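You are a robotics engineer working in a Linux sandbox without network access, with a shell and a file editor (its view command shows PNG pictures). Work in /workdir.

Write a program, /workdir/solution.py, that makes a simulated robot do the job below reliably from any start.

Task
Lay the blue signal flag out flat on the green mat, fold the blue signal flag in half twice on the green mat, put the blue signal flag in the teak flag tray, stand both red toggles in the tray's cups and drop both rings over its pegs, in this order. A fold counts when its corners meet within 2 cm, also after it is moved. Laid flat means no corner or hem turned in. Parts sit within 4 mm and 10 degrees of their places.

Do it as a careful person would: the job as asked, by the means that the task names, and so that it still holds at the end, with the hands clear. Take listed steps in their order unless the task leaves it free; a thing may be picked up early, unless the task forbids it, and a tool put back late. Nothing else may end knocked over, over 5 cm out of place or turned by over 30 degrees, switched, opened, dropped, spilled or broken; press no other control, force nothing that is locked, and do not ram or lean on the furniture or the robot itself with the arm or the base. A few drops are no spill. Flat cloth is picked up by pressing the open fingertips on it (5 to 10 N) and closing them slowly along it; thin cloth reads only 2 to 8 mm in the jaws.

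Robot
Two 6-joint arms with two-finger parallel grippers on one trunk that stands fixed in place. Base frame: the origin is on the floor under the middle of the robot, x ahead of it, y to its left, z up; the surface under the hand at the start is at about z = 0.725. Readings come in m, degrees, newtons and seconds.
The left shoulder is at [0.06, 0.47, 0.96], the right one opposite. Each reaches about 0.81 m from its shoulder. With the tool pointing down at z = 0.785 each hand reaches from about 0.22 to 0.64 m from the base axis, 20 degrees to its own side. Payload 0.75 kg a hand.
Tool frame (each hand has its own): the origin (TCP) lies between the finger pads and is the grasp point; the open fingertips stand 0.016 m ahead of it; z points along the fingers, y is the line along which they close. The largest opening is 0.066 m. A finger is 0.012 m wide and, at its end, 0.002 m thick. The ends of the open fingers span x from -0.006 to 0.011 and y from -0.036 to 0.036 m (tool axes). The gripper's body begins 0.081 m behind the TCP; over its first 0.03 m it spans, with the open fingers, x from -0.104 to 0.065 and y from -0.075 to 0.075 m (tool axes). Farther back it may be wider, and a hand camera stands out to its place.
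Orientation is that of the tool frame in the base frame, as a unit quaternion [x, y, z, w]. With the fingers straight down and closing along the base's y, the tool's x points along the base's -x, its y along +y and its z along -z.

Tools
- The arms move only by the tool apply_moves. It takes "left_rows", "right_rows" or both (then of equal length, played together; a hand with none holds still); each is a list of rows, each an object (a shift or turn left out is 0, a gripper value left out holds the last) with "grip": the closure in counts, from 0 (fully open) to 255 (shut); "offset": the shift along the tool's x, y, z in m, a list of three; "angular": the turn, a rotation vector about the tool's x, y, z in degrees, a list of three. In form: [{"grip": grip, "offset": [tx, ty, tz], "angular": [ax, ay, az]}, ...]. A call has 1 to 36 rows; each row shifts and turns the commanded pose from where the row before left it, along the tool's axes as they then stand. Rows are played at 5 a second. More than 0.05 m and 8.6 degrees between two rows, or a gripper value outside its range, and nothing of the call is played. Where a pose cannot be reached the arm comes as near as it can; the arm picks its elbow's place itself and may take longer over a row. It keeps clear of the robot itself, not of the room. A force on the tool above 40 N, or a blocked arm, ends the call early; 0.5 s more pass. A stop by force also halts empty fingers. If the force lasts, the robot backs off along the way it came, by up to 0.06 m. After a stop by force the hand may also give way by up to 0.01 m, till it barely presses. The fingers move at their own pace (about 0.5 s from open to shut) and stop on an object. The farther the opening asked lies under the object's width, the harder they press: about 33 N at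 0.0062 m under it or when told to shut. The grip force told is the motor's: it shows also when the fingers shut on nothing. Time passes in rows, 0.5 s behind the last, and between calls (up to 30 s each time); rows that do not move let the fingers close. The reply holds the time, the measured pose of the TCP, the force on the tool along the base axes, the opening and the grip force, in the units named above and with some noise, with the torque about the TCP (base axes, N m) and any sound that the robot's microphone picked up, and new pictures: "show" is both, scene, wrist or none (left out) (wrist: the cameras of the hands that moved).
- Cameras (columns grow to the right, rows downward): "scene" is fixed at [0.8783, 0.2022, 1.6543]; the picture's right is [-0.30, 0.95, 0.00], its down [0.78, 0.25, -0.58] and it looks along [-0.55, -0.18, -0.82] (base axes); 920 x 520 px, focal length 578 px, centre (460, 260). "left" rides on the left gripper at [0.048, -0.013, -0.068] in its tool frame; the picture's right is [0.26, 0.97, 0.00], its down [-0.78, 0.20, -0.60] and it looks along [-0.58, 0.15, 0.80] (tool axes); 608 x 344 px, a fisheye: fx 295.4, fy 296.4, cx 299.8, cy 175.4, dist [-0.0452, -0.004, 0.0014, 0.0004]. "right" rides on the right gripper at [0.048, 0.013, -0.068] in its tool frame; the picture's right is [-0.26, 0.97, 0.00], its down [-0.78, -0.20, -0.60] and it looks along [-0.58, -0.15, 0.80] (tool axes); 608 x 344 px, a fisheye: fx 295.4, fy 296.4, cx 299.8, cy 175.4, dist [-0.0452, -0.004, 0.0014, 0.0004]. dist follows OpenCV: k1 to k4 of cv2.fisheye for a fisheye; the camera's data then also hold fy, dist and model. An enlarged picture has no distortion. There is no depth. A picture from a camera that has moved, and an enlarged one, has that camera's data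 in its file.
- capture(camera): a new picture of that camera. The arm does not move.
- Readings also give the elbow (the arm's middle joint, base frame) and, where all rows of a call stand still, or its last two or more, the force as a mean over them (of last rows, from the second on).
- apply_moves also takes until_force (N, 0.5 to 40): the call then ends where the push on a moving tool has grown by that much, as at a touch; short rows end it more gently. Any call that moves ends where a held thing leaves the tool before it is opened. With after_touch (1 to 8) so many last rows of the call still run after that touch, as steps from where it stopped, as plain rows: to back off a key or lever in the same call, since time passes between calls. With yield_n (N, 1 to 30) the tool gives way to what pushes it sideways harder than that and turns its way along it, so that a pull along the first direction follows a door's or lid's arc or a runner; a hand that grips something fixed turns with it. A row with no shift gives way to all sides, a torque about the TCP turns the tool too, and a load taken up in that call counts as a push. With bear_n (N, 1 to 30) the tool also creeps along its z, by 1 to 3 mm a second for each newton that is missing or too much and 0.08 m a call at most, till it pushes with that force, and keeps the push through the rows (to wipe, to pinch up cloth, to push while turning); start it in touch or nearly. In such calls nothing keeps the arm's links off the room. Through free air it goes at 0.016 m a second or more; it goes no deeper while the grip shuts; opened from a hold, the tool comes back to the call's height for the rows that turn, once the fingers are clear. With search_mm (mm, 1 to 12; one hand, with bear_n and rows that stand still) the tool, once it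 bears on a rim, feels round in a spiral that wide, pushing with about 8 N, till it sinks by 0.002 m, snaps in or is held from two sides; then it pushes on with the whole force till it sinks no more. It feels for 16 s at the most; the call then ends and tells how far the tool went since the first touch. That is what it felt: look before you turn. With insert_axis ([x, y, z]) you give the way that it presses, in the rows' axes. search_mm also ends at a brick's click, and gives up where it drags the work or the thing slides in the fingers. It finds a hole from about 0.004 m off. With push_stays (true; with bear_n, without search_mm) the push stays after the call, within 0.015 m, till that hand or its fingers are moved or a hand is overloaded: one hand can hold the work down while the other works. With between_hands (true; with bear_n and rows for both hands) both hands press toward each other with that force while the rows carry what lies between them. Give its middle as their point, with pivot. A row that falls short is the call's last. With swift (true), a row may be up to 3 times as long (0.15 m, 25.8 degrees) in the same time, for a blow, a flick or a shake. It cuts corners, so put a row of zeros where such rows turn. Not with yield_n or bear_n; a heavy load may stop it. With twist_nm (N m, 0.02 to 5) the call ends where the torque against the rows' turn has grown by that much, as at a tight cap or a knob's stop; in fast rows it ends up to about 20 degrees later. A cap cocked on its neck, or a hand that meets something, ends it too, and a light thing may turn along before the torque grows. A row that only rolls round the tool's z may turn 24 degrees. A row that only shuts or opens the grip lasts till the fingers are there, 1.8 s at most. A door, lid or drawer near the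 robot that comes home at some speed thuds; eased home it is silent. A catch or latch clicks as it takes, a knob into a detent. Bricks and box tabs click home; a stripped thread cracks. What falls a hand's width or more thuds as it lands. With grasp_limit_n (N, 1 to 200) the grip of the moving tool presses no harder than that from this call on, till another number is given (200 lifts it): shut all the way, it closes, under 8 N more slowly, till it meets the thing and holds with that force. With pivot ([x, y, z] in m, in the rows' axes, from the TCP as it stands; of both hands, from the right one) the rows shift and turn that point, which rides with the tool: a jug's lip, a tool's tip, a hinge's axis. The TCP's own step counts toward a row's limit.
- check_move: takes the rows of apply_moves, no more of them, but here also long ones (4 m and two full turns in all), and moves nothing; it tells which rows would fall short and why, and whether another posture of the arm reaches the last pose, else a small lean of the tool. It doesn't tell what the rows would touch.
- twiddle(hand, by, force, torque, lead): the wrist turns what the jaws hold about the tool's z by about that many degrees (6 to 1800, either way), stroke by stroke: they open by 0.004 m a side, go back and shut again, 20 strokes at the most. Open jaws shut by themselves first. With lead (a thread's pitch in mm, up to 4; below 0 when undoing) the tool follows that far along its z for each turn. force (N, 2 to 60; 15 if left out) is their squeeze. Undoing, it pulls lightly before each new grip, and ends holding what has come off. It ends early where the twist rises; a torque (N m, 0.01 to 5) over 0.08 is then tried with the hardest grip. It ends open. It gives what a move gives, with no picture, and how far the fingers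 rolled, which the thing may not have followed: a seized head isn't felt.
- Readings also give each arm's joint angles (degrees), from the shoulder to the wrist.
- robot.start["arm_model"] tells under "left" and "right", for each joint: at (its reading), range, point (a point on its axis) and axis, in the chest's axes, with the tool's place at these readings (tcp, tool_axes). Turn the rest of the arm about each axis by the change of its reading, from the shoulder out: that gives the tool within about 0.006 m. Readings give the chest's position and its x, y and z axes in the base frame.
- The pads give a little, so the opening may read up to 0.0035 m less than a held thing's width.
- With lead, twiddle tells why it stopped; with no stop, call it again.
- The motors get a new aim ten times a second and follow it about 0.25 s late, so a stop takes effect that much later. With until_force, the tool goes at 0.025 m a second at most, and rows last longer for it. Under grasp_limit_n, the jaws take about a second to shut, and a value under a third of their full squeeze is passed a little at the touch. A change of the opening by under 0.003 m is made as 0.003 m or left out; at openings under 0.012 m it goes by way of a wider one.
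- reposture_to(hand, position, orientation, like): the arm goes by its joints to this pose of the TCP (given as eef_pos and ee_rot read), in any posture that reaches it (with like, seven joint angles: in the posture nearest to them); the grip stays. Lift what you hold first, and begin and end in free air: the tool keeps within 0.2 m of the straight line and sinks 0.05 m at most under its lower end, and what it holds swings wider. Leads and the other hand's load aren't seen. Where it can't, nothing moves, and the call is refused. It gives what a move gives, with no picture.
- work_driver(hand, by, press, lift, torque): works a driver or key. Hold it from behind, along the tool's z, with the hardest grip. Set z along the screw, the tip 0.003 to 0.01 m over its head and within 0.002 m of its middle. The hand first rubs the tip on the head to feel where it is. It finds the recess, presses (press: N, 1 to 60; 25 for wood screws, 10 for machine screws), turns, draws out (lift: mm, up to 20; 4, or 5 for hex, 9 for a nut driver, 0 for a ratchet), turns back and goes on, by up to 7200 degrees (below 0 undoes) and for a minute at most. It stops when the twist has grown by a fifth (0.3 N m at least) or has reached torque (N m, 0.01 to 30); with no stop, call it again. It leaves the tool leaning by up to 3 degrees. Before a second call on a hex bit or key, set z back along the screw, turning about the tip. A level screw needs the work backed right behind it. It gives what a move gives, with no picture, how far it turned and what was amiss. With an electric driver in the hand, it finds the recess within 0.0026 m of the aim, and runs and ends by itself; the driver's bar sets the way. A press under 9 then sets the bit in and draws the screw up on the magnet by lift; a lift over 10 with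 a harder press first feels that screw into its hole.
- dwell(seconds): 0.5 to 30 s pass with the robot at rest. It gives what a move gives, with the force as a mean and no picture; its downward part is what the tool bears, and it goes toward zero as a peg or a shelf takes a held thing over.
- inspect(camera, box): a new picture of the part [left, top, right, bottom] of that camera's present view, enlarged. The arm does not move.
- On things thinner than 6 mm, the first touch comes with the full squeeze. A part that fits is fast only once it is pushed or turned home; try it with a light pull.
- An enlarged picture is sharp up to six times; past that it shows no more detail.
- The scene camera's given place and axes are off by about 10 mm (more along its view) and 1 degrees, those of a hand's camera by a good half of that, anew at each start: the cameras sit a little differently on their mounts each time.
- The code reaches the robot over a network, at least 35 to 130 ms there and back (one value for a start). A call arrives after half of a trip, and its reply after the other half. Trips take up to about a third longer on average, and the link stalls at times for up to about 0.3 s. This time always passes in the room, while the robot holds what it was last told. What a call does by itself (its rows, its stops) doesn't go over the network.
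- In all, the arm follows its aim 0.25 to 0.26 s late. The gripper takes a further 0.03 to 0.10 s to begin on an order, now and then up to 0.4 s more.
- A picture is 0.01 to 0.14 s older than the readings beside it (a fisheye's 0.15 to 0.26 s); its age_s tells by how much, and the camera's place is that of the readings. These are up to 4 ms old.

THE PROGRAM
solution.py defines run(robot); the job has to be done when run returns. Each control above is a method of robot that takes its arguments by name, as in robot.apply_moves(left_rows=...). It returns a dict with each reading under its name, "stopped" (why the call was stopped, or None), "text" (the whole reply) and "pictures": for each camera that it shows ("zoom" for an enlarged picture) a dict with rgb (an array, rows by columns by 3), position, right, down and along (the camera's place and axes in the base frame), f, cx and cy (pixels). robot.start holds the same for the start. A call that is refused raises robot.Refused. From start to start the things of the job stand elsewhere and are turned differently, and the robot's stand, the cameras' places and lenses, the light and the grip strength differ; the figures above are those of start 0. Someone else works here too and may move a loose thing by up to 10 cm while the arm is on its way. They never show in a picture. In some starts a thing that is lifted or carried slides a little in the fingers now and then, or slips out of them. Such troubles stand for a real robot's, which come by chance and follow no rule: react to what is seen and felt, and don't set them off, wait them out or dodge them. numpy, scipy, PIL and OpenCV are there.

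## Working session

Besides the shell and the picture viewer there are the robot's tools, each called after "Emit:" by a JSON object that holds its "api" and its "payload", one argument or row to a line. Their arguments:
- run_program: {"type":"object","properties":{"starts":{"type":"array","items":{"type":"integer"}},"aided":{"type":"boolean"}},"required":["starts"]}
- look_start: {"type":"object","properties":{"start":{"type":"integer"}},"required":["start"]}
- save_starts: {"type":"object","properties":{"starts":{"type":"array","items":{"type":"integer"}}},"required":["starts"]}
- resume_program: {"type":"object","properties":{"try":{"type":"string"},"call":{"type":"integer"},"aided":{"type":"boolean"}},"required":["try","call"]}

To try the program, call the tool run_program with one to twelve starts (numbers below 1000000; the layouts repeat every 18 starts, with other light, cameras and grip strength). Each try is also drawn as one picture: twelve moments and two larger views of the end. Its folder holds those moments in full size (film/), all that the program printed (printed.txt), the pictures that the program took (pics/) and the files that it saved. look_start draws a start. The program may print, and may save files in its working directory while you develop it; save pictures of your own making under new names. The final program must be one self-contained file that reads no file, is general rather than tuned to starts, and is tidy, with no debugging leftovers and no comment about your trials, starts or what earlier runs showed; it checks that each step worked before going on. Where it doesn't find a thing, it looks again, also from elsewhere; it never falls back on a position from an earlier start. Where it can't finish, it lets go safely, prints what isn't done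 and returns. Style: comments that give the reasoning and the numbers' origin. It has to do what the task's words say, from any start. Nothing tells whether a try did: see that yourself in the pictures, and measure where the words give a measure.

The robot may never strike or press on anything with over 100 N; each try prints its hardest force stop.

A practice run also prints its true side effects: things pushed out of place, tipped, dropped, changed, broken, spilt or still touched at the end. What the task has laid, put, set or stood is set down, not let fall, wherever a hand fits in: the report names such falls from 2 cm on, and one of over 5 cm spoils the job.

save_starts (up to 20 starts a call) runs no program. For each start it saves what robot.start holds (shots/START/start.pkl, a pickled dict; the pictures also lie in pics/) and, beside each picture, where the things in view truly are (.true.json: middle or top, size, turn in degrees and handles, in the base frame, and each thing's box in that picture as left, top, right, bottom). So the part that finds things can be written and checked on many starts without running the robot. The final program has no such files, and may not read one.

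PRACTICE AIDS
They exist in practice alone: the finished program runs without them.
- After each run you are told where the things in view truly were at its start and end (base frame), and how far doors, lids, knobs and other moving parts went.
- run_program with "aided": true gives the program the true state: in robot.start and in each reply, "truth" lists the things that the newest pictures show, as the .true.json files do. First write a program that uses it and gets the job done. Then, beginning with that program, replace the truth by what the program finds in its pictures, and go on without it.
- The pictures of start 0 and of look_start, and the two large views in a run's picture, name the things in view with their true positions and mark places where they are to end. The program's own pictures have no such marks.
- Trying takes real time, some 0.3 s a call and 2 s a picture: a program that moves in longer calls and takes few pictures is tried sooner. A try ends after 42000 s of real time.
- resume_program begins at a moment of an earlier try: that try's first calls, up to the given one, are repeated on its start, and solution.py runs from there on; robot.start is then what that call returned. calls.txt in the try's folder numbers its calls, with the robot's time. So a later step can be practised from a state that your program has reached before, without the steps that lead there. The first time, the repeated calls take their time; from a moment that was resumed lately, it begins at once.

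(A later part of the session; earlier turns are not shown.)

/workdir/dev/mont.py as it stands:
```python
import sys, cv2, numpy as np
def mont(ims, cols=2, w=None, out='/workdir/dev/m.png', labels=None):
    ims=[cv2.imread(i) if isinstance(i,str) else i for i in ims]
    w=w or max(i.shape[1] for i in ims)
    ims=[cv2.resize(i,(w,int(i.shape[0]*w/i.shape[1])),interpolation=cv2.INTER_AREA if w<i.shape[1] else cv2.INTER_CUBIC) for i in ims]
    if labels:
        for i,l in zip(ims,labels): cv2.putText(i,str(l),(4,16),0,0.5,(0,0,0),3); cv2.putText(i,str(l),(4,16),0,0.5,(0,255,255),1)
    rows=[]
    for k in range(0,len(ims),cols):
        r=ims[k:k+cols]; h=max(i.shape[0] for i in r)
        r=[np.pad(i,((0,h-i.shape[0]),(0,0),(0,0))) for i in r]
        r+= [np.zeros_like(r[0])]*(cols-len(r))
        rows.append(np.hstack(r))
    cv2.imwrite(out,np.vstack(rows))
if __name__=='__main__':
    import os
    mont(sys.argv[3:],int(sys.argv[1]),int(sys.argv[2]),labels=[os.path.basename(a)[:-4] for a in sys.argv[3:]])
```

Emit:
{"api": "run_program", "payload": {
  "starts": [216,217,218,219,220,221,222,223,224,228,230,232],
  "aided": true
}}

```text
start 216: the program ran to its end; ended at 153 s after 118 calls; force stops 0; side effects: none; picture: runs/031_start216/film.png
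truly, at the start (base frame, m): blue signal flag middle [0.416, 0.02, 0.732], its own corners [[0.277, 0.141, 0.725], [0.268, -0.113, 0.736], [0.568, -0.105, 0.725], [0.572, 0.09, 0.727]], 63% lying open; green mat top [0.415, 0.005, 0.725], turned -90.0 degrees; teak flag tray inside top [0.408, -0.359, 0.731], turned -66.0 degrees; teak flag tray middle [0.385, -0.369, 0.741], turned -66.0 degrees; flag toggle middle [0.268, 0.445, 0.747], turned 27.0 degrees; halyard ring middle [0.282, 0.4, 0.735], turned -65.0 degrees; flag toggle middle [0.329, 0.341, 0.756], turned -42.0 degrees; halyard ring middle [0.374, 0.336, 0.737], turned -177.0 degrees; toggle board middle [0.314, 0.325, 0.733], turned -98.0 degrees
truly, at the end (base frame, m): blue signal flag middle [0.308, -0.06, 0.731], its own corners [[0.325, 0.046, 0.727], [0.35, 0.019, 0.737], [0.341, 0.031, 0.737], [0.323, 0.042, 0.733]], 26% lying open; green mat top [0.415, 0.005, 0.725], turned -90.0 degrees; teak flag tray inside top [0.423, -0.43, 0.731], turned -67.0 degrees; teak flag tray middle [0.4, -0.44, 0.741], turned -67.0 degrees; flag toggle middle [0.268, 0.445, 0.747], turned 27.0 degrees; halyard ring middle [0.282, 0.4, 0.735], turned -65.0 degrees; flag toggle middle [0.329, 0.341, 0.756], turned -42.0 degrees; halyard ring middle [0.374, 0.336, 0.737], turned -177.0 degrees; toggle board middle [0.314, 0.325, 0.733], turned -98.0 degrees

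start 217: the program ran to its end; ended at 129 s after 96 calls; force stops 0; side effects: none; picture: runs/031_start217/film.png
truly, at the start (base frame, m): blue signal flag middle [0.466, -0.03, 0.732], its own corners [[0.327, 0.091, 0.725], [0.318, -0.163, 0.736], [0.618, -0.155, 0.725], [0.622, 0.04, 0.727]], 63% lying open; green mat top [0.465, -0.045, 0.725], turned -90.0 degrees; teak flag tray inside top [0.512, -0.373, 0.731], turned -96.0 degrees; teak flag tray middle [0.487, -0.371, 0.741], turned -96.0 degrees; flag toggle middle [0.302, 0.32, 0.734], turned 84.0 degrees; halyard ring middle [0.382, 0.382, 0.728], turned -20.0 degrees; flag toggle middle [0.498, 0.3, 0.734], turned -92.0 degrees; halyard ring middle [0.351, 0.215, 0.737], turned 100.0 degrees; toggle board middle [0.394, 0.277, 0.733], turned -94.0 degrees
truly, at the end (base frame, m): blue signal flag middle [0.339, -0.084, 0.73], its own corners [[0.368, 0.005, 0.726], [0.359, -0.017, 0.734], [0.368, 0.031, 0.741], [0.362, 0.004, 0.73]], 24% lying open; green mat top [0.465, -0.045, 0.725], turned -90.0 degrees; teak flag tray inside top [0.51, -0.428, 0.731], turned -96.0 degrees; teak flag tray middle [0.485, -0.426, 0.741], turned -96.0 degrees; flag toggle middle [0.302, 0.32, 0.734], turned 84.0 degrees; halyard ring middle [0.382, 0.382, 0.728], turned -20.0 degrees; flag toggle middle [0.498, 0.3, 0.734], turned -92.0 degrees; halyard ring middle [0.351, 0.215, 0.737], turned 100.0 degrees; toggle board middle [0.394, 0.277, 0.733], turned -94.0 degrees

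start 218: the program ran to its end; ended at 149 s after 106 calls; force stops 0; side effects: none; picture: runs/031_start218/film.png
truly, at the start (base frame, m): blue signal flag middle [0.416, 0.07, 0.732], its own corners [[0.277, 0.191, 0.725], [0.268, -0.063, 0.736], [0.568, -0.055, 0.725], [0.572, 0.14, 0.727]], 63% lying open; green mat top [0.415, 0.055, 0.725], turned -90.0 degrees; teak flag tray inside top [0.47, -0.278, 0.731], turned -106.0 degrees; teak flag tray middle [0.446, -0.271, 0.741], turned -106.0 degrees; flag toggle middle [0.272, 0.475, 0.747], turned -56.0 degrees; halyard ring middle [0.261, 0.421, 0.728], turned -168.0 degrees; flag toggle middle [0.381, 0.326, 0.756], turned -105.0 degrees; halyard ring middle [0.289, 0.363, 0.737], turned -153.0 degrees; toggle board middle [0.35, 0.385, 0.733], turned -90.0 degrees
truly, at the end (base frame, m): blue signal flag middle [0.262, 0.008, 0.727], its own corners [[0.391, 0.164, 0.728], [0.266, -0.184, 0.726], [0.264, -0.187, 0.725], [0.385, 0.156, 0.741]], 47% lying open; green mat top [0.415, 0.055, 0.725], turned -90.0 degrees; teak flag tray inside top [0.466, -0.417, 0.731], turned -106.0 degrees; teak flag tray middle [0.442, -0.411, 0.741], turned -106.0 degrees; flag toggle middle [0.272, 0.475, 0.747], turned -56.0 degrees; halyard ring middle [0.261, 0.421, 0.728], turned -168.0 degrees; flag toggle middle [0.381, 0.326, 0.756], turned -105.0 degrees; halyard ring middle [0.289, 0.363, 0.737], turned -153.0 degrees; toggle board middle [0.35, 0.385, 0.733], turned -90.0 degrees
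TROUBLE no end

start 219: the program ran to its end; ended at 124 s after 90 calls; force stops 0; side effects: none; picture: runs/031_start219/film.png
truly, at the start (base frame, m): blue signal flag middle [0.416, -0.03, 0.732], its own corners [[0.277, 0.091, 0.725], [0.268, -0.163, 0.736], [0.568, -0.155, 0.725], [0.572, 0.04, 0.727]], 63% lying open; green mat top [0.415, -0.045, 0.725], turned -90.0 degrees; teak flag tray inside top [0.394, -0.436, 0.731], turned -101.0 degrees; teak flag tray middle [0.369, -0.431, 0.741], turned -101.0 degrees; flag toggle middle [0.297, 0.31, 0.734], turned -86.0 degrees; halyard ring middle [0.353, 0.386, 0.728], turned -95.0 degrees; flag toggle middle [0.429, 0.309, 0.756], turned 125.0 degrees; halyard ring middle [0.327, 0.241, 0.737], turned 90.0 degrees; toggle board middle [0.389, 0.27, 0.733], turned -91.0 degrees
truly, at the end (base frame, m): blue signal flag middle [0.344, -0.11, 0.733], its own corners [[0.395, -0.004, 0.728], [0.449, -0.12, 0.736], [0.357, -0.028, 0.742], [0.395, -0.009, 0.736]], 28% lying open; green mat top [0.415, -0.045, 0.725], turned -90.0 degrees; teak flag tray inside top [0.431, -0.447, 0.731], turned -100.0 degrees; teak flag tray middle [0.406, -0.442, 0.741], turned -100.0 degrees; flag toggle middle [0.297, 0.31, 0.734], turned -86.0 degrees; halyard ring middle [0.353, 0.386, 0.728], turned -95.0 degrees; flag toggle middle [0.429, 0.309, 0.756], turned 125.0 degrees; halyard ring middle [0.327, 0.241, 0.737], turned 90.0 degrees; toggle board middle [0.389, 0.27, 0.733], turned -91.0 degrees

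start 220: the program ran to its end; ended at 134 s after 96 calls; force stops 0; side effects: none; picture: runs/031_start220/film.png
truly, at the start (base frame, m): blue signal flag middle [0.416, -0.03, 0.732], its own corners [[0.277, 0.091, 0.725], [0.268, -0.163, 0.736], [0.568, -0.155, 0.725], [0.572, 0.04, 0.727]], 63% lying open; green mat top [0.415, -0.045, 0.725], turned -90.0 degrees; teak flag tray inside top [0.422, -0.342, 0.731], turned -88.0 degrees; teak flag tray middle [0.397, -0.343, 0.741], turned -88.0 degrees; flag toggle middle [0.364, 0.338, 0.756], turned -177.0 degrees; halyard ring middle [0.373, 0.386, 0.728], turned -152.0 degrees; flag toggle middle [0.33, 0.276, 0.756], turned 63.0 degrees; halyard ring middle [0.31, 0.213, 0.737], turned 137.0 degrees; toggle board middle [0.345, 0.278, 0.733], turned -84.0 degrees
truly, at the end (base frame, m): blue signal flag middle [0.299, -0.099, 0.731], its own corners [[0.33, -0.013, 0.726], [0.323, -0.02, 0.739], [0.334, 0.014, 0.732], [0.328, -0.014, 0.727]], 24% lying open; green mat top [0.415, -0.045, 0.725], turned -90.0 degrees; teak flag tray inside top [0.419, -0.417, 0.731], turned -89.0 degrees; teak flag tray middle [0.394, -0.418, 0.741], turned -89.0 degrees; flag toggle middle [0.364, 0.338, 0.756], turned -177.0 degrees; halyard ring middle [0.373, 0.386, 0.728], turned -152.0 degrees; flag toggle middle [0.33, 0.276, 0.756], turned 63.0 degrees; halyard ring middle [0.31, 0.213, 0.737], turned 137.0 degrees; toggle board middle [0.345, 0.278, 0.733], turned -84.0 degrees

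start 221: the program ran to its end; ended at 135 s after 93 calls; force stops 0; side effects: none; picture: runs/031_start221/film.png
truly, at the start (base frame, m): blue signal flag middle [0.416, -0.03, 0.732], its own corners [[0.277, 0.091, 0.725], [0.268, -0.163, 0.736], [0.568, -0.155, 0.725], [0.572, 0.04, 0.727]], 63% lying open; green mat top [0.415, -0.045, 0.725], turned -90.0 degrees; teak flag tray inside top [0.41, -0.312, 0.731], turned -85.0 degrees; teak flag tray middle [0.385, -0.314, 0.741], turned -85.0 degrees; flag toggle middle [0.276, 0.396, 0.747], turned 141.0 degrees; halyard ring middle [0.334, 0.378, 0.728], turned -102.0 degrees; flag toggle middle [0.368, 0.281, 0.756], turned 175.0 degrees; halyard ring middle [0.416, 0.356, 0.734], turned -18.0 degrees; toggle board middle [0.35, 0.285, 0.733], turned -90.0 degrees
truly, at the end (base frame, m): blue signal flag middle [0.303, -0.081, 0.73], its own corners [[0.341, 0.01, 0.726], [0.347, -0.021, 0.742], [0.346, -0.011, 0.753], [0.341, 0.01, 0.731]], 22% lying open; green mat top [0.415, -0.045, 0.725], turned -90.0 degrees; teak flag tray inside top [0.413, -0.412, 0.731], turned -86.0 degrees; teak flag tray middle [0.388, -0.413, 0.741], turned -86.0 degrees; flag toggle middle [0.276, 0.396, 0.747], turned 141.0 degrees; halyard ring middle [0.334, 0.378, 0.728], turned -102.0 degrees; flag toggle middle [0.368, 0.281, 0.756], turned 175.0 degrees; halyard ring middle [0.416, 0.356, 0.734], turned -18.0 degrees; toggle board middle [0.35, 0.285, 0.733], turned -90.0 degrees

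start 222: the program ran to its end; ended at 117 s after 94 calls; force stops 0; side effects: none; picture: runs/031_start222/film.png
truly, at the start (base frame, m): blue signal flag middle [0.416, -0.03, 0.732], its own corners [[0.277, 0.091, 0.725], [0.268, -0.163, 0.736], [0.568, -0.155, 0.725], [0.572, 0.04, 0.727]], 63% lying open; green mat top [0.415, -0.045, 0.725], turned -90.0 degrees; teak flag tray inside top [0.438, -0.355, 0.731], turned -107.0 degrees; teak flag tray middle [0.414, -0.348, 0.741], turned -107.0 degrees; flag toggle middle [0.255, 0.336, 0.734], turned 96.0 degrees; halyard ring middle [0.384, 0.367, 0.728], turned 154.0 degrees; flag toggle middle [0.446, 0.286, 0.734], turned 96.0 degrees; halyard ring middle [0.39, 0.223, 0.737], turned 133.0 degrees; toggle board middle [0.35, 0.285, 0.733], turned -90.0 degrees
truly, at the end (base frame, m): blue signal flag middle [0.282, -0.067, 0.728], its own corners [[0.388, 0.106, 0.728], [0.302, -0.262, 0.726], [0.303, -0.24, 0.726], [0.391, 0.092, 0.741]], 47% lying open; green mat top [0.415, -0.045, 0.725], turned -90.0 degrees; teak flag tray inside top [0.442, -0.459, 0.731], turned -107.0 degrees; teak flag tray middle [0.418, -0.451, 0.741], turned -107.0 degrees; flag toggle middle [0.255, 0.336, 0.734], turned 96.0 degrees; halyard ring middle [0.384, 0.367, 0.728], turned 154.0 degrees; flag toggle middle [0.446, 0.286, 0.734], turned 96.0 degrees; halyard ring middle [0.39, 0.223, 0.737], turned 133.0 degrees; toggle board middle [0.35, 0.285, 0.733], turned -90.0 degrees
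TROUBLE no end

start 223: the program ran to its end; ended at 142 s after 105 calls; force stops 0; side effects: none; picture: runs/031_start223/film.png
truly, at the start (base frame, m): blue signal flag middle [0.416, 0.07, 0.733], its own corners [[0.277, 0.192, 0.725], [0.267, -0.061, 0.735], [0.565, -0.05, 0.743], [0.572, 0.14, 0.727]], 62% lying open; green mat top [0.415, 0.055, 0.725], turned -90.0 degrees; teak flag tray inside top [0.468, -0.207, 0.731], turned -70.0 degrees; teak flag tray middle [0.445, -0.216, 0.741], turned -70.0 degrees; flag toggle middle [0.323, 0.516, 0.747], turned -12.0 degrees; halyard ring middle [0.268, 0.481, 0.728], turned -68.0 degrees; flag toggle middle [0.355, 0.326, 0.756], turned 142.0 degrees; halyard ring middle [0.403, 0.383, 0.737], turned -159.0 degrees; toggle board middle [0.352, 0.358, 0.733], turned -88.0 degrees
truly, at the end (base frame, m): blue signal flag middle [0.329, -0.069, 0.73], its own corners [[0.361, 0.022, 0.726], [0.354, -0.006, 0.738], [0.371, 0.027, 0.754], [0.359, 0.021, 0.73]], 24% lying open; green mat top [0.415, 0.055, 0.725], turned -90.0 degrees; teak flag tray inside top [0.467, -0.375, 0.731], turned -70.0 degrees; teak flag tray middle [0.444, -0.383, 0.741], turned -70.0 degrees; flag toggle middle [0.323, 0.516, 0.747], turned -12.0 degrees; halyard ring middle [0.268, 0.481, 0.728], turned -68.0 degrees; flag toggle middle [0.355, 0.326, 0.756], turned 142.0 degrees; halyard ring middle [0.403, 0.383, 0.737], turned -159.0 degrees; toggle board middle [0.352, 0.358, 0.733], turned -88.0 degrees

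start 224: the program ran to its end; ended at 134 s after 95 calls; force stops 0; side effects: none; picture: runs/031_start224/film.png
truly, at the start (base frame, m): blue signal flag middle [0.416, -0.03, 0.732], its own corners [[0.277, 0.091, 0.725], [0.268, -0.163, 0.736], [0.568, -0.155, 0.725], [0.572, 0.04, 0.727]], 63% lying open; green mat top [0.415, -0.045, 0.725], turned -90.0 degrees; teak flag tray inside top [0.459, -0.347, 0.731], turned -100.0 degrees; teak flag tray middle [0.434, -0.343, 0.741], turned -100.0 degrees; flag toggle middle [0.34, 0.346, 0.756], turned -167.0 degrees; halyard ring middle [0.254, 0.368, 0.728], turned -29.0 degrees; flag toggle middle [0.36, 0.224, 0.756], turned -50.0 degrees; halyard ring middle [0.286, 0.218, 0.735], turned -90.0 degrees; toggle board middle [0.35, 0.285, 0.733], turned -90.0 degrees
truly, at the end (base frame, m): blue signal flag middle [0.295, -0.085, 0.73], its own corners [[0.342, 0.012, 0.728], [0.342, -0.027, 0.728], [0.334, -0.027, 0.734], [0.332, 0.007, 0.737]], 22% lying open; green mat top [0.415, -0.045, 0.725], turned -90.0 degrees; teak flag tray inside top [0.459, -0.44, 0.731], turned -100.0 degrees; teak flag tray middle [0.434, -0.436, 0.741], turned -100.0 degrees; flag toggle middle [0.34, 0.346, 0.756], turned -167.0 degrees; halyard ring middle [0.254, 0.368, 0.728], turned -29.0 degrees; flag toggle middle [0.36, 0.224, 0.756], turned -50.0 degrees; halyard ring middle [0.286, 0.218, 0.735], turned -90.0 degrees; toggle board middle [0.35, 0.285, 0.733], turned -90.0 degrees

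start 228: the program ran to its end; ended at 122 s after 90 calls; force stops 1, the hardest at 40 N; side effects: none; picture: runs/031_start228/film.png
truly, at the start (base frame, m): blue signal flag middle [0.416, 0.12, 0.732], its own corners [[0.277, 0.241, 0.725], [0.268, -0.013, 0.736], [0.568, -0.005, 0.725], [0.572, 0.19, 0.727]], 63% lying open; green mat top [0.415, 0.105, 0.725], turned -90.0 degrees; teak flag tray inside top [0.432, -0.278, 0.731], turned -93.0 degrees; teak flag tray middle [0.407, -0.277, 0.741], turned -93.0 degrees; flag toggle middle [0.259, 0.498, 0.747], turned 37.0 degrees; halyard ring middle [0.362, 0.527, 0.728], turned -75.0 degrees; flag toggle middle [0.326, 0.372, 0.756], turned 173.0 degrees; halyard ring middle [0.32, 0.439, 0.737], turned 144.0 degrees; toggle board middle [0.35, 0.435, 0.733], turned -90.0 degrees
truly, at the end (base frame, m): blue signal flag middle [0.269, 0.078, 0.728], its own corners [[0.389, 0.238, 0.728], [0.265, -0.12, 0.725], [0.264, -0.122, 0.725], [0.393, 0.229, 0.739]], 44% lying open; green mat top [0.415, 0.105, 0.725], turned -90.0 degrees; teak flag tray inside top [0.429, -0.338, 0.731], turned -94.0 degrees; teak flag tray middle [0.404, -0.336, 0.741], turned -94.0 degrees; flag toggle middle [0.259, 0.498, 0.747], turned 37.0 degrees; halyard ring middle [0.362, 0.527, 0.728], turned -75.0 degrees; flag toggle middle [0.326, 0.372, 0.756], turned 173.0 degrees; halyard ring middle [0.32, 0.439, 0.737], turned 144.0 degrees; toggle board middle [0.35, 0.435, 0.733], turned -90.0 degrees
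TROUBLE no end

start 230: the program ran to its end; ended at 126 s after 91 calls; force stops 0; side effects: none; picture: runs/031_start230/film.png
truly, at the start (base frame, m): blue signal flag middle [0.466, -0.08, 0.732], its own corners [[0.327, 0.041, 0.725], [0.318, -0.213, 0.736], [0.618, -0.205, 0.725], [0.622, -0.01, 0.727]], 63% lying open; green mat top [0.465, -0.095, 0.725], turned -90.0 degrees; teak flag tray inside top [0.493, -0.411, 0.731], turned -72.0 degrees; teak flag tray middle [0.469, -0.418, 0.741], turned -72.0 degrees; flag toggle middle [0.437, 0.36, 0.747], turned -60.0 degrees; halyard ring middle [0.351, 0.316, 0.728], turned 21.0 degrees; flag toggle middle [0.305, 0.219, 0.734], turned 82.0 degrees; halyard ring middle [0.39, 0.246, 0.741], turned 167.0 degrees; toggle board middle [0.4, 0.235, 0.733], turned -90.0 degrees
truly, at the end (base frame, m): blue signal flag middle [0.331, -0.069, 0.73], its own corners [[0.359, 0.026, 0.727], [0.349, -0.01, 0.73], [0.364, 0.01, 0.754], [0.351, 0.024, 0.73]], 25% lying open; green mat top [0.465, -0.095, 0.725], turned -90.0 degrees; teak flag tray inside top [0.485, -0.451, 0.731], turned -73.0 degrees; teak flag tray middle [0.461, -0.458, 0.741], turned -73.0 degrees; flag toggle middle [0.437, 0.36, 0.747], turned -60.0 degrees; halyard ring middle [0.351, 0.316, 0.728], turned 21.0 degrees; flag toggle middle [0.305, 0.219, 0.734], turned 82.0 degrees; halyard ring middle [0.39, 0.246, 0.741], turned 167.0 degrees; toggle board middle [0.4, 0.235, 0.733], turned -90.0 degrees

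start 232: the program ran to its end; ended at 133 s after 92 calls; force stops 0; side effects: none; picture: runs/031_start232/film.png
truly, at the start (base frame, m): blue signal flag middle [0.416, 0.12, 0.732], its own corners [[0.277, 0.241, 0.725], [0.268, -0.013, 0.736], [0.568, -0.005, 0.725], [0.572, 0.19, 0.727]], 63% lying open; green mat top [0.415, 0.105, 0.725], turned -90.0 degrees; teak flag tray inside top [0.39, -0.242, 0.731], turned -84.0 degrees; teak flag tray middle [0.365, -0.245, 0.741], turned -84.0 degrees; flag toggle middle [0.323, 0.539, 0.747], turned 119.0 degrees; halyard ring middle [0.299, 0.465, 0.742], turned 133.0 degrees; flag toggle middle [0.326, 0.34, 0.734], turned 2.0 degrees; halyard ring middle [0.318, 0.403, 0.744], turned -90.0 degrees; toggle board middle [0.35, 0.435, 0.733], turned -90.0 degrees
truly, at the end (base frame, m): blue signal flag middle [0.316, 0.053, 0.732], its own corners [[0.355, 0.164, 0.728], [0.331, -0.01, 0.741], [0.361, 0.052, 0.73], [0.355, 0.159, 0.739]], 21% lying open; green mat top [0.415, 0.105, 0.725], turned -90.0 degrees; teak flag tray inside top [0.412, -0.335, 0.731], turned -84.0 degrees; teak flag tray middle [0.388, -0.338, 0.741], turned -84.0 degrees; flag toggle middle [0.323, 0.539, 0.747], turned 119.0 degrees; halyard ring middle [0.299, 0.465, 0.742], turned 133.0 degrees; flag toggle middle [0.326, 0.34, 0.734], turned 2.0 degrees; halyard ring middle [0.318, 0.403, 0.744], turned -90.0 degrees; toggle board middle [0.35, 0.435, 0.733], turned -90.0 degrees
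```

```bash
cd /workdir; for s in 216 217 218 219 220 221 222 223 224 228 230 232; do echo "== $s $(grep mode runs/031_start$s/log.txt | cut -c6-)"; grep -E "^P (FOLD1|arch)|V arch|T (shut|up)|GRIP|STOP|UNREACHED|Trace" runs/031_start$s/log.txt | cut -c1-130 | sed 's/L short\/in\/z//; s/, /,/g'; done
```

```text
== 216 kind=free push=0.032 inset=0.01 force=6.0 tilt=37 lean=0 deep=0.014 back=0.0 h2=0.01 short=0.018
P FOLD1   t58  [-2,8] [2,11] R [1,-2] [0,0] at [367,194] [367,-185] 0.47 0.743
P arch    t73  [-1,8] [3,11] R [-1,-2] [0,0] at [378,185] [328,-189] 0.47 0.743
   V arch [-4,2,3,3]
   T shut w0.0 1:[-18,-18,2] 2:[-19,-21,0]
   T up w0.0 1:[-20,-40,44] 2:[-21,-43,43]
GRIP FAILED 0
P arch    t103  [0,9] [3,11] R [-1,-2] [0,0] at [389,180] [289,-184] 0.47 0.743
   V arch [-3,1,1,3]
   T shut w1.8 1:[-21,-5,12] 2:[-20,-9,4]
   T up w1.8 1:[-21,-8,9] 2:[-20,-8,5]
GRIP ok 1
   UNREACHED right 11 [308,-9,735] [65. 70. 32. -9. 97. 66.]
   UNREACHED right 50 [302,2,735] [ 66.  70.  24.  -9. 102.  66.]
   UNREACHED right 50 [302,2,735] [ 66.  70.  24.  -9. 102.  66.]
   UNREACHED right 37 [302,-1,735] [ 66.  70.  26.  -9. 100.  66.]
== 217 kind=pin push=0.032 inset=0.01 force=6.0 tilt=30 lean=0 deep=0.014 back=0.0 h2=0.01 short=0.018
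P FOLD1   t59  [-1,12] [2,11] R [-3,3] [0,0] at [366,175] [355,-205] 0.44 0.743
P arch    t78  [1,11] [2,12] R [-7,1] [0,0] at [369,165] [330,-209] 0.43 0.743
   V arch [18,1,9,19]
   T shut w2.2 1:[2,1,7] 2:[-21,-6,-36]
   T up w2.2 1:[3,1,7] 2:[-21,-4,-36]
GRIP ok 0
== 218 kind=two push=0.032 inset=0.01 force=6.0 tilt=37 lean=0 deep=0.014 back=0.012 h2=0.01 short=0.018
P FOLD1   t79  [3,10] [3,15] R [-1,0] [0,1] at [374,205] [365,-173] 0.48 0.741
P arch    t101  [5,10] [2,16] R [1,-2] [0,0] at [382,192] [318,-176] 0.47 0.742
   V arch [24,0,1,10]
   T shut w0.0 1:[-14,-21,-3] 2:[-14,-21,-3]
   T up w0.0 1:[-16,-42,39] 2:[-16,-42,39]
GRIP FAILED 0
P arch    t132  [7,9] [3,17] R [2,-3] [1,0] at [392,166] [267,-182] 0.47 0.743
   V arch [18,2,1,24]
   T shut w0.0 1:[-9,-25,-2] 2:[-7,-28,-3]
   T up w0.0 1:[-8,-52,46] 2:[-6,-55,46]
GRIP FAILED 1
== 219 kind=free push=0.044 inset=0.01 force=6.0 tilt=30 lean=0 deep=0.014 back=0.012 h2=0.01 short=0.018
P FOLD1   t65  [-1,7] [2,12] R [-2,-1] [0,1] at [367,177] [366,-202] 0.47 0.743
P arch    t78  [1,7] [3,11] R [-8,-5] [0,0] at [380,167] [324,-206] 0.47 0.743
   V arch [24,-2,1,15]
   T shut w1.5 1:[-6,-14,5] 2:[-19,-4,-1]
   T up w1.5 1:[-3,-17,9] 2:[-19,-4,-1]
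GRIP ok 0
== 220 kind=pin push=0.044 inset=0.01 force=6.0 tilt=37 lean=0 deep=0.014 back=0.0 h2=0.01 short=0.018
P FOLD1   t64  [0,7] [2,15] R [-1,2] [0,0] at [350,168] [356,-211] 0.41 0.743
P arch    t82  [0,7] [2,14] R [-5,-4] [0,0] at [358,161] [312,-208] 0.41 0.743
   V arch [21,-2,4,32]
   T shut w2.0 1:[-6,1,-3] 2:[-19,-3,-38]
   T up w2.0 1:[-6,0,-4] 2:[-19,-4,-39]
GRIP ok 0
== 221 kind=two push=0.044 inset=0.01 force=6.0 tilt=30 lean=0 deep=0.014 back=0.0 h2=0.01 short=0.018
P FOLD1   t63  [-2,4] [3,15] R [-6,2] [0,0] at [356,173] [356,-206] 0.43 0.744
P arch    t84  [-3,7] [3,15] R [0,-1] [0,0] at [367,162] [314,-212] 0.44 0.743
   V arch [5,1,1,5]
   T shut w2.1 1:[-18,-10,6] 2:[-19,-7,-6]
   T up w2.1 1:[-18,-12,6] 2:[-17,-10,-6]
GRIP ok 0
   UNREACHED right 13 [328,-33,735] [ 63.  70.  32. -12. 100.  64.]
   UNREACHED right 13 [328,-33,735] [ 63.  70.  32. -12. 100.  64.]
== 222 kind=free push=0.032 inset=0.018 force=6.0 tilt=37 lean=0 deep=0.014 back=0.012 h2=0.01 short=0.018
P FOLD1   t56  [-1,6] [3,16] R [-9,2] [0,0] at [368,172] [361,-207] 0.46 0.743
P arch    t71  [-1,7] [3,16] R [-7,0] [0,1] at [374,168] [338,-210] 0.47 0.743
   V arch [-2,23,1,3]
   T shut w1.5 1:[-9,-27,-9] 2:[-19,-4,4]
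   T up w1.5 1:[-10,-54,37] 2:[-19,-3,4]
GRIP FAILED 0
P arch    t100  [-3,10] [3,15] R [-1,14] [1,1] at [390,132] [307,-236] 0.47 0.744
   V arch [-3,15,2,8]
   T shut w1.5 1:[-12,-30,-6] 2:[-20,-6,7]
   T up w1.5 1:[-13,-57,39] 2:[-19,-7,6]
GRIP FAILED 1
== 223 kind=pin push=0.032 inset=0.018 force=6.0 tilt=30 lean=0 deep=0.014 back=0.012 h2=0.01 short=0.018
P FOLD1   t77  [0,6] [3,13] R [6,0] [0,1] at [358,208] [364,-171] 0.43 0.744
P arch    t94  [0,6] [3,12] R [-4,-3] [0,11] at [364,197] [333,-176] 0.43 0.743
   V arch [4,3,10,5]
   T shut w2.2 1:[-1,-2,5] 2:[-18,-2,-35]
   T up w2.0 1:[0,-1,5] 2:[-18,-4,-34]
GRIP ok 0
== 224 kind=two push=0.032 inset=0.018 force=6.0 tilt=37 lean=0 deep=0.014 back=0.0 h2=0.01 short=0.018
P FOLD1   t62  [6,7] [3,16] R [2,0] [0,1] at [369,179] [361,-200] 0.45 0.742
P arch    t82  [8,7] [3,16] R [7,-1] [0,0] at [382,164] [312,-206] 0.45 0.741
   V arch [5,0,2,3]
   T shut w2.2 1:[-20,-1,11] 2:[-12,-1,6]
   T up w2.2 1:[-20,-1,10] 2:[-12,0,5]
GRIP ok 0
   UNREACHED right 16 [328,-25,735] [ 63.  70.  31. -11.  99.  64.]
   UNREACHED right 16 [328,-25,735] [ 63.  70.  31. -11.  99.  64.]
   UNREACHED right 4 [328,-28,735] [ 63.  70.  34. -11.  98.  64.]
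== 228 kind=free push=0.044 inset=0.018 force=6.0 tilt=30 lean=0 deep=0.014 back=0.0 h2=0.01 short=0.018
P FOLD1   t62  [-6,6] [3,13] R [-6,-1] [0,1] at [360,265] [354,-114] 0.42 0.745
P arch    t76  [-6,9] [3,13] R [0,-2] [0,0] at [372,258] [312,-117] 0.43 0.742
   V arch [-7,21,1,4]
   T shut w0.0 1:[-23,-14,1] 2:[-22,-16,0]
   T up w0.0 1:[-26,-37,39] 2:[-25,-39,38]
GRIP FAILED 0
P arch    t107  [-4,9] [3,14] R [1,-2] [0,0] at [387,241] [263,-117] 0.44 0.742
   V arch [-15,32,1,2]
   STOP 113.3 stopped in row 4 (right hand): the force on the tool passed its limit 
   T shut w0.0 1:[-22,-20,0] 2:[-21,-22,-1]
   T up w0.0 1:[-23,-45,41] 2:[-22,-47,40]
GRIP FAILED 1
== 230 kind=pin push=0.044 inset=0.018 force=6.0 tilt=37 lean=0 deep=0.014 back=0.012 h2=0.01 short=0.018
P FOLD1   t60  [5,5] [3,11] R [-3,2] [0,0] at [372,126] [364,-253] 0.46 0.744
P arch    t74  [5,5] [3,11] R [-5,2] [4,4] at [379,113] [327,-259] 0.45 0.744
   V arch [17,2,7,22]
   T shut w2.1 1:[5,-2,4] 2:[-21,1,-28]
   T up w2.1 1:[5,-3,3] 2:[-21,1,-28]
GRIP ok 0
   UNREACHED right 23 [348,-19,735] [61. 70. 29. -9. 97. 62.]
   UNREACHED right 23 [348,-19,735] [61. 70. 29. -9. 97. 62.]
   UNREACHED right 10 [348,-22,735] [ 61.  70.  31. -10.  95.  62.]
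== 232 kind=two push=0.044 inset=0.018 force=6.0 tilt=30 lean=0 deep=0.014 back=0.012 h2=0.01 short=0.018
P FOLD1   t61  [0,4] [3,12] R [-2,0] [0,0] at [369,263] [360,-115] 0.46 0.743
P arch    t82  [1,5] [3,12] R [1,0] [0,0] at [385,241] [293,-119] 0.45 0.741
   V arch [11,3,2,23]
   T shut w2.2 1:[-21,-8,7] 2:[-16,-9,4]
   T up w2.2 1:[-20,-7,6] 2:[-16,-8,4]
GRIP ok 0
   UNREACHED right 38 [335,60,735] [63. 70. 24. -1. 85. 63.]
   UNREACHED right 149 [337,69,735] [ 63.  70.   2.  -1. 107.  63.]
   UNREACHED right 149 [337,69,735] [ 63.  70.   2.  -1. 107.  63.]
   UNREACHED right 49 [337,66,735] [63. 70. 22. -1. 86. 63.]
```

```bash
cd /workdir; ls -lt --time-style=+%d_%H:%M dev | awk '{print $6,$7,$5}' | head -70 | column -c 200; ls runs | sed 's/_start.*//' | uniq -c | awk '{printf "%s:%s ",$2,$1}'; ls runs/031_start224; grep -E "^S (hang|2)|FOLD2|PAT|T (arc|low)" runs/031_start224/log.txt | cut -c1-200; grep -h "S hang" runs/031_*/log.txt | cut -c1-200
```

```text
002:1 003:4 004:6 005:1 006:12 007:12 008:3 009:12 010:12 011:12 012:12 013:12 014:12 015:12 016:12 017:12 018:1 019:1 020:12 021:12 022:1 023:1 024:1 025:1 026:1 027:12 029:12 030:12 031:12 calls.txt
film
film.png
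log.txt
pics
printed.txt
s01_trayr.jpg
s02_trayr.jpg
s03_sidesl.jpg
s04_sidesr.jpg
s05_sidesl.jpg
s06_sidesr.jpg
s07_pushedr.jpg
s08_archr.jpg
s09_2beforer.jpg
s10_2inr.jpg
s11_2shutr.jpg
s12_2upr.jpg
s13_2laidl.jpg
s14_2openl.jpg
s15_FOLD2l.jpg
s16_PATr.jpg
solution.py
views.pkl
S hang     t56 l[526,156,160]w2.0 r[528,-182,162]w1.8 C [[514,167,34],[515,-191,37],[563,-202,46],[567,154,45]] d03 56 d12 50 MAX 372 open 0.15 top 0.897 
S 2drag    t97 r[288,-272,178]w2.2 C [[363,-31,3],[308,-275,168],[301,-274,174],[356,-39,17]] d03 18 d12 9 MAX 304 open 0.32 top 0.909 
   T arc 1:[-20, -5, 11] 2:[-12, -2, 4]
   T arc 1:[-19, -5, 11] 2:[-11, -1, 4]
   T low 1:[-18, -4, 10] 2:[-11, -1, 3]
   T low 1:[-18, -4, 10] 2:[-11, -2, 3]
S 2laid    t113 r[332,-17,32]w2.2 C [[348,7,3],[349,-26,19],[342,-21,24],[340,-2,20]] d03 21 d12 10 MAX 37 open 0.22 top 0.78 
S 2open    t115 r[330,-25,14]w8.5 C [[348,7,3],[348,-36,2],[339,-34,5],[339,3,10]] d03 12 d12 10 MAX 43 open 0.22 top 0.773 
S FOLD2    t118 r[327,-59,78]w8.5 C [[347,12,3],[347,-27,3],[340,-26,10],[337,7,12]] d03 14 d12 10 MAX 39 open 0.22 top 0.773 
S PAT      t134 C [[347,12,3],[347,-27,3],[339,-27,9],[337,7,12]] d03 14 d12 10 MAX 40 open 0.22 top 0.773 
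S hang     t51 l[527,167,157]w1.8 r[526,-172,156]w1.8 C [[516,183,37],[516,-175,33],[557,-193,46],[565,163,45]] d03 54 d12 47 MAX 378 open 0.16 top 0.899 
S hang     t53 l[527,161,156]w1.7 r[527,-183,156]w1.7 C [[499,177,45],[506,-185,40],[533,-199,45],[539,156,47]] d03 45 d12 31 MAX 378 open 0.12 top 0.894 
S hang     t64 l[528,194,158]w1.8 r[530,-145,159]w1.8 C [[520,208,31],[506,-152,28],[547,-169,38],[571,186,44]] d03 57 d12 45 MAX 378 open 0.13 top 0.894 
S hang     t50 l[527,157,158]w1.9 r[527,-180,158]w1.9 C [[524,172,33],[518,-186,35],[544,-203,38],[565,156,43]] d03 45 d12 31 MAX 376 open 0.17 top 0.896 
S hang     t57 l[529,158,161]w2.0 r[529,-182,158]w2.0 C [[505,168,41],[509,-188,40],[549,-201,47],[559,155,50]] d03 56 d12 43 MAX 372 open 0.11 top 0.896 
S hang     t52 l[529,161,159]w1.9 r[528,-180,155]w1.7 C [[512,175,47],[516,-184,37],[548,-198,45],[566,157,52]] d03 57 d12 36 MAX 375 open 0.11 top 0.895 
S hang     t49 l[528,153,159]w1.9 r[529,-180,157]w1.9 C [[508,164,34],[522,-186,34],[554,-202,35],[564,159,44]] d03 57 d12 36 MAX 369 open 0.15 top 0.899 
S hang     t67 l[527,185,159]w1.6 r[528,-148,156]w1.6 C [[511,208,45],[514,-151,33],[552,-166,45],[563,189,48]] d03 55 d12 43 MAX 376 open 0.14 top 0.897 
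S hang     t56 l[526,156,160]w2.0 r[528,-182,162]w1.8 C [[514,167,34],[515,-191,37],[563,-202,46],[567,154,45]] d03 56 d12 50 MAX 372 open 0.15 top 0.897 
S hang     t51 l[528,245,157]w1.8 r[530,-95,159]w1.8 C [[514,258,43],[514,-102,42],[550,-115,48],[550,240,47]] d03 40 d12 39 MAX 375 open 0.11 top 0.895 
S hang     t53 l[525,110,157]w1.9 r[527,-230,156]w1.8 C [[513,124,33],[510,-237,33],[550,-248,39],[551,108,41]] d03 42 d12 42 MAX 374 open 0.13 top 0.895 
S hang     t54 l[529,247,157]w1.8 r[527,-95,159]w1.9 C [[507,256,35],[506,-100,35],[539,-113,41],[558,245,40]] d03 52 d12 36 MAX 370 open 0.1 top 0.898 bash: column: command not found
```

```bash
cd /workdir; ls -t dev/*.py | tr '\n' ' '; cd runs; python3 ../dev/mont.py 4 400 031_start217/s*pushed* 031_start217/s*arch* 031_start217/s*2in* 031_start217/s*2up* 031_start224/s*2in* 031_start224/s*2up* 031_start224/s*2laid* 031_start224/s*2open* 031_start224/s*FOLD2* 031_start224/s*PAT* 031_start221/s*2open* 031_start221/s*PAT*; ls -la /workdir/dev/m.png
```

```text
dev/sol.py dev/y4.py dev/ycommon.py dev/devtools.py dev/lint.py dev/y3.py dev/y2.py dev/t_cal.py dev/t_side.py dev/y1.py dev/t_hair.py dev/t_corner.py dev/t_tray.py dev/build.py dev/meas.py dev/xc3.py dev/x18.py dev/x17.py dev/x16.py dev/xc2.py dev/x15.py dev/xcommon.py dev/x14.py dev/x13.py dev/x12.py dev/x11.py dev/x10.py dev/fake.py dev/an12.py dev/x9.py dev/x8.py dev/x7.py dev/plan2.py dev/beam.py dev/x6.py dev/col.py dev/carve.py dev/x5.py dev/stiff2.py dev/layouts.py dev/x4.py dev/x3.py dev/stiff.py dev/x2.py dev/cal5.py dev/cal3.py dev/replay.py dev/cal4.py dev/x1.py dev/cal2.py dev/cal1.py dev/vis.py dev/xlib.py dev/mont.py dev/sheet.py -rw-r--r-- 1 agent agent 2135454 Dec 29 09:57 /workdir/dev/m.png
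```

View /workdir/dev/m.png

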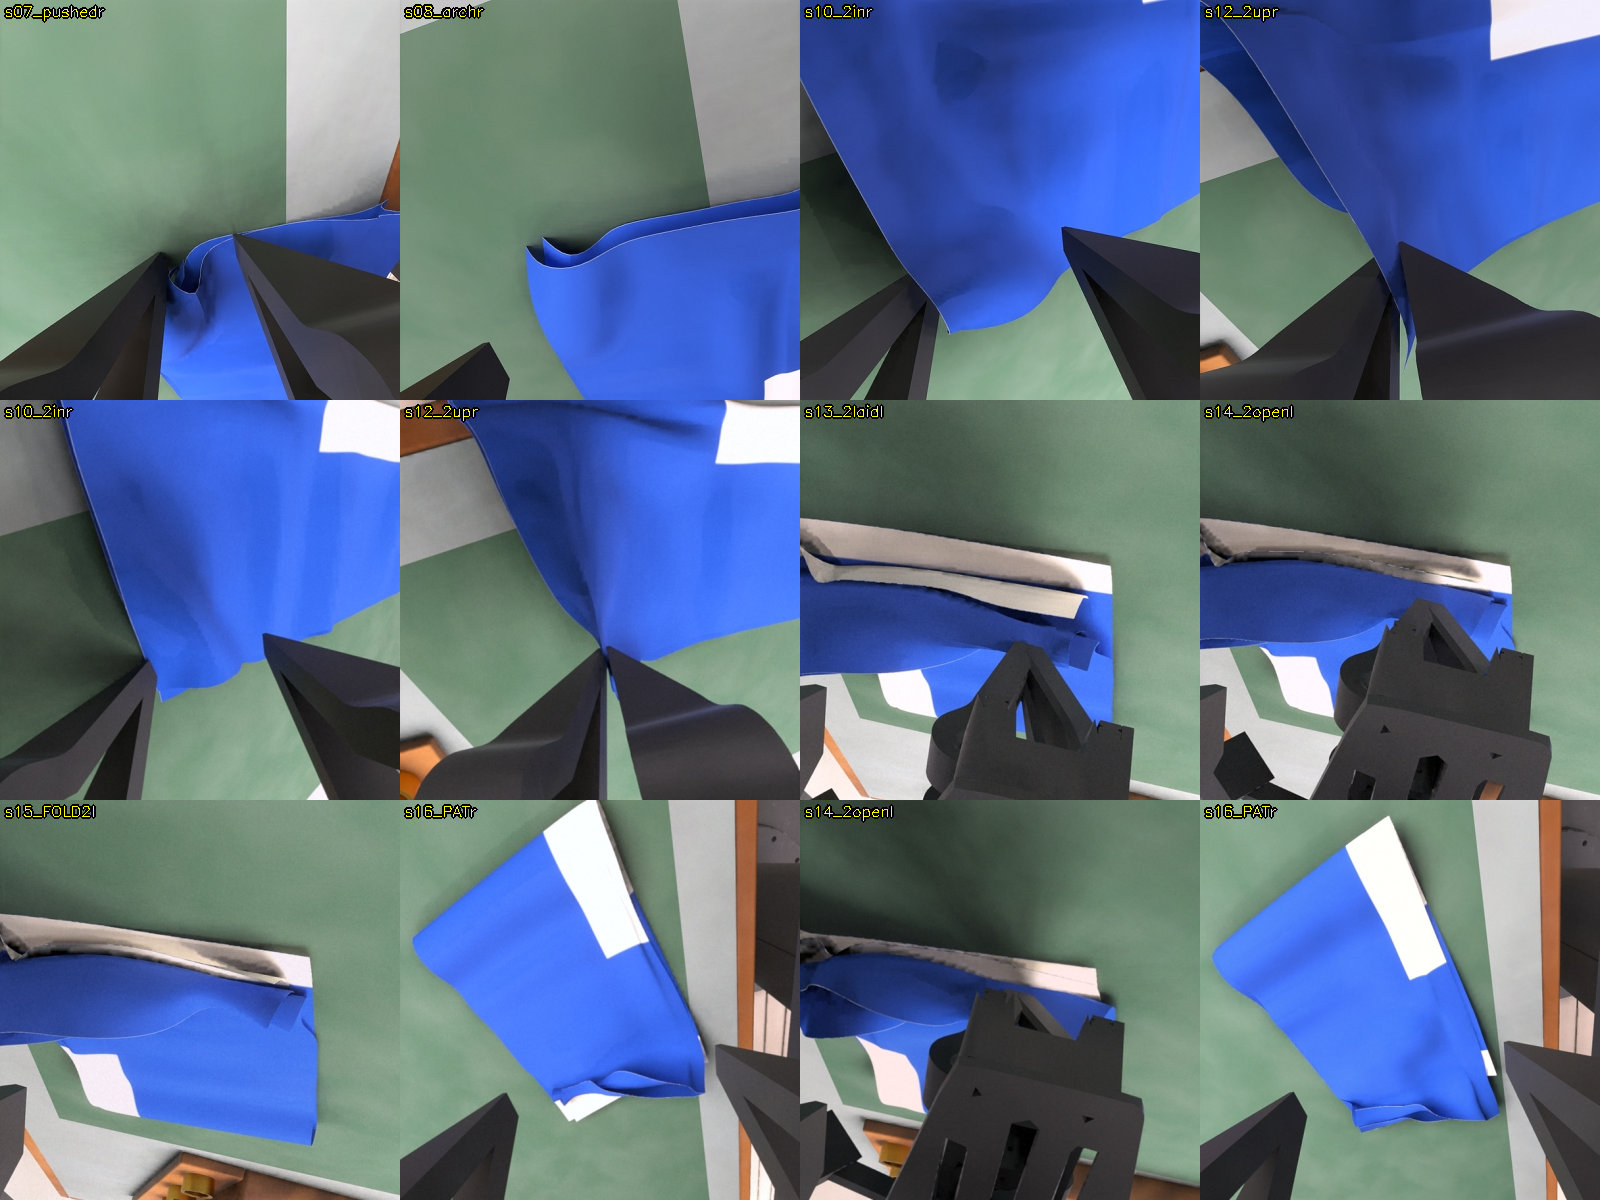

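```bash
cd /workdir/runs; for s in 217 220 223 230; do grep -E "A (down|pushed|2in)|P pushed" 031_start$s/log.txt | cut -c1-170; done; python3 ../dev/mont.py 4 400 $(for s in 217 220 223 230; do ls 031_start$s/s*pushed* 031_start$s/s*arch* 031_start$s/s*2before* 031_start$s/s*2shut*; done)
```

```text
   A down     t72 r [ 329.7 -193.4    1.6] w63.3 F [-0.5 -1.3  8.3]  [-29, 12, 2]
   A pushed   t74 r [ 306.3 -198.9    1.4] w28.3 F [4.6 2.4 1.5]  [-6, -4, 0]
P pushed  t74 L short/in/z [1, 11] [2, 12] R [-2, 2] [0, 0] at [369, 165] [312, -200] 0.43 0.747
   A 2in      t87 r [ 322.2 -171.8   15.6] w49.3 F [-3.3 -3.   1.2]  [0, -1, 0]
   A down     t76 r [ 325.  -203.7    2.2] w64.5 F [-0.7  0.4  1.4]  [-32, 7, 2]
   A pushed   t78 r [ 298.  -204.     1.5] w16.3 F [3.9 1.7 0.7]  [-7, -3, -1]
P pushed  t78 L short/in/z [1, 6] [2, 14] R [6, 0] [0, 1] at [358, 161] [309, -205] 0.41 0.743
   A 2in      t91 r [ 298.1 -174.9   16.7] w51.0 F [-1.9 -2.9  2.3]  [1, -3, -2]
   A down     t88 r [ 333.2 -150.1    1.9] w64.0 F [ 0.1 -0.2  8.6]  [-31, 21, 2]
   A pushed   t89 r [ 311.4 -155.8    1.4] w25.8 F [5.5 3.8 1.4]  [-7, -2, -1]
P pushed  t89 L short/in/z [0, 6] [3, 12] R [0, -3] [0, 17] at [363, 198] [326, -172] 0.42 0.75
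   A 2in      t103 r [ 317.4 -140.6   14.5] w49.4 F [-2.4 -2.4  2.3]  [0, -2, -1]
   A down     t68 r [ 339.1 -234.2    1.8] w63.3 F [-1.7 -1.7 14.1]  [-28, 18, 2]
   A pushed   t70 r [ 309.2 -235.4    1.7] w15.1 F [5.9 3.2 5.3]  [-6, -1, 0]
P pushed  t70 L short/in/z [6, 5] [3, 11] R [-3, 1] [0, 0] at [379, 113] [309, -252] 0.44 0.746
   A 2in      t84 r [ 317.4 -221.5   16.2] w50.0 F [-2.8 -1.8  2.5]  [0, 0, -2]
```

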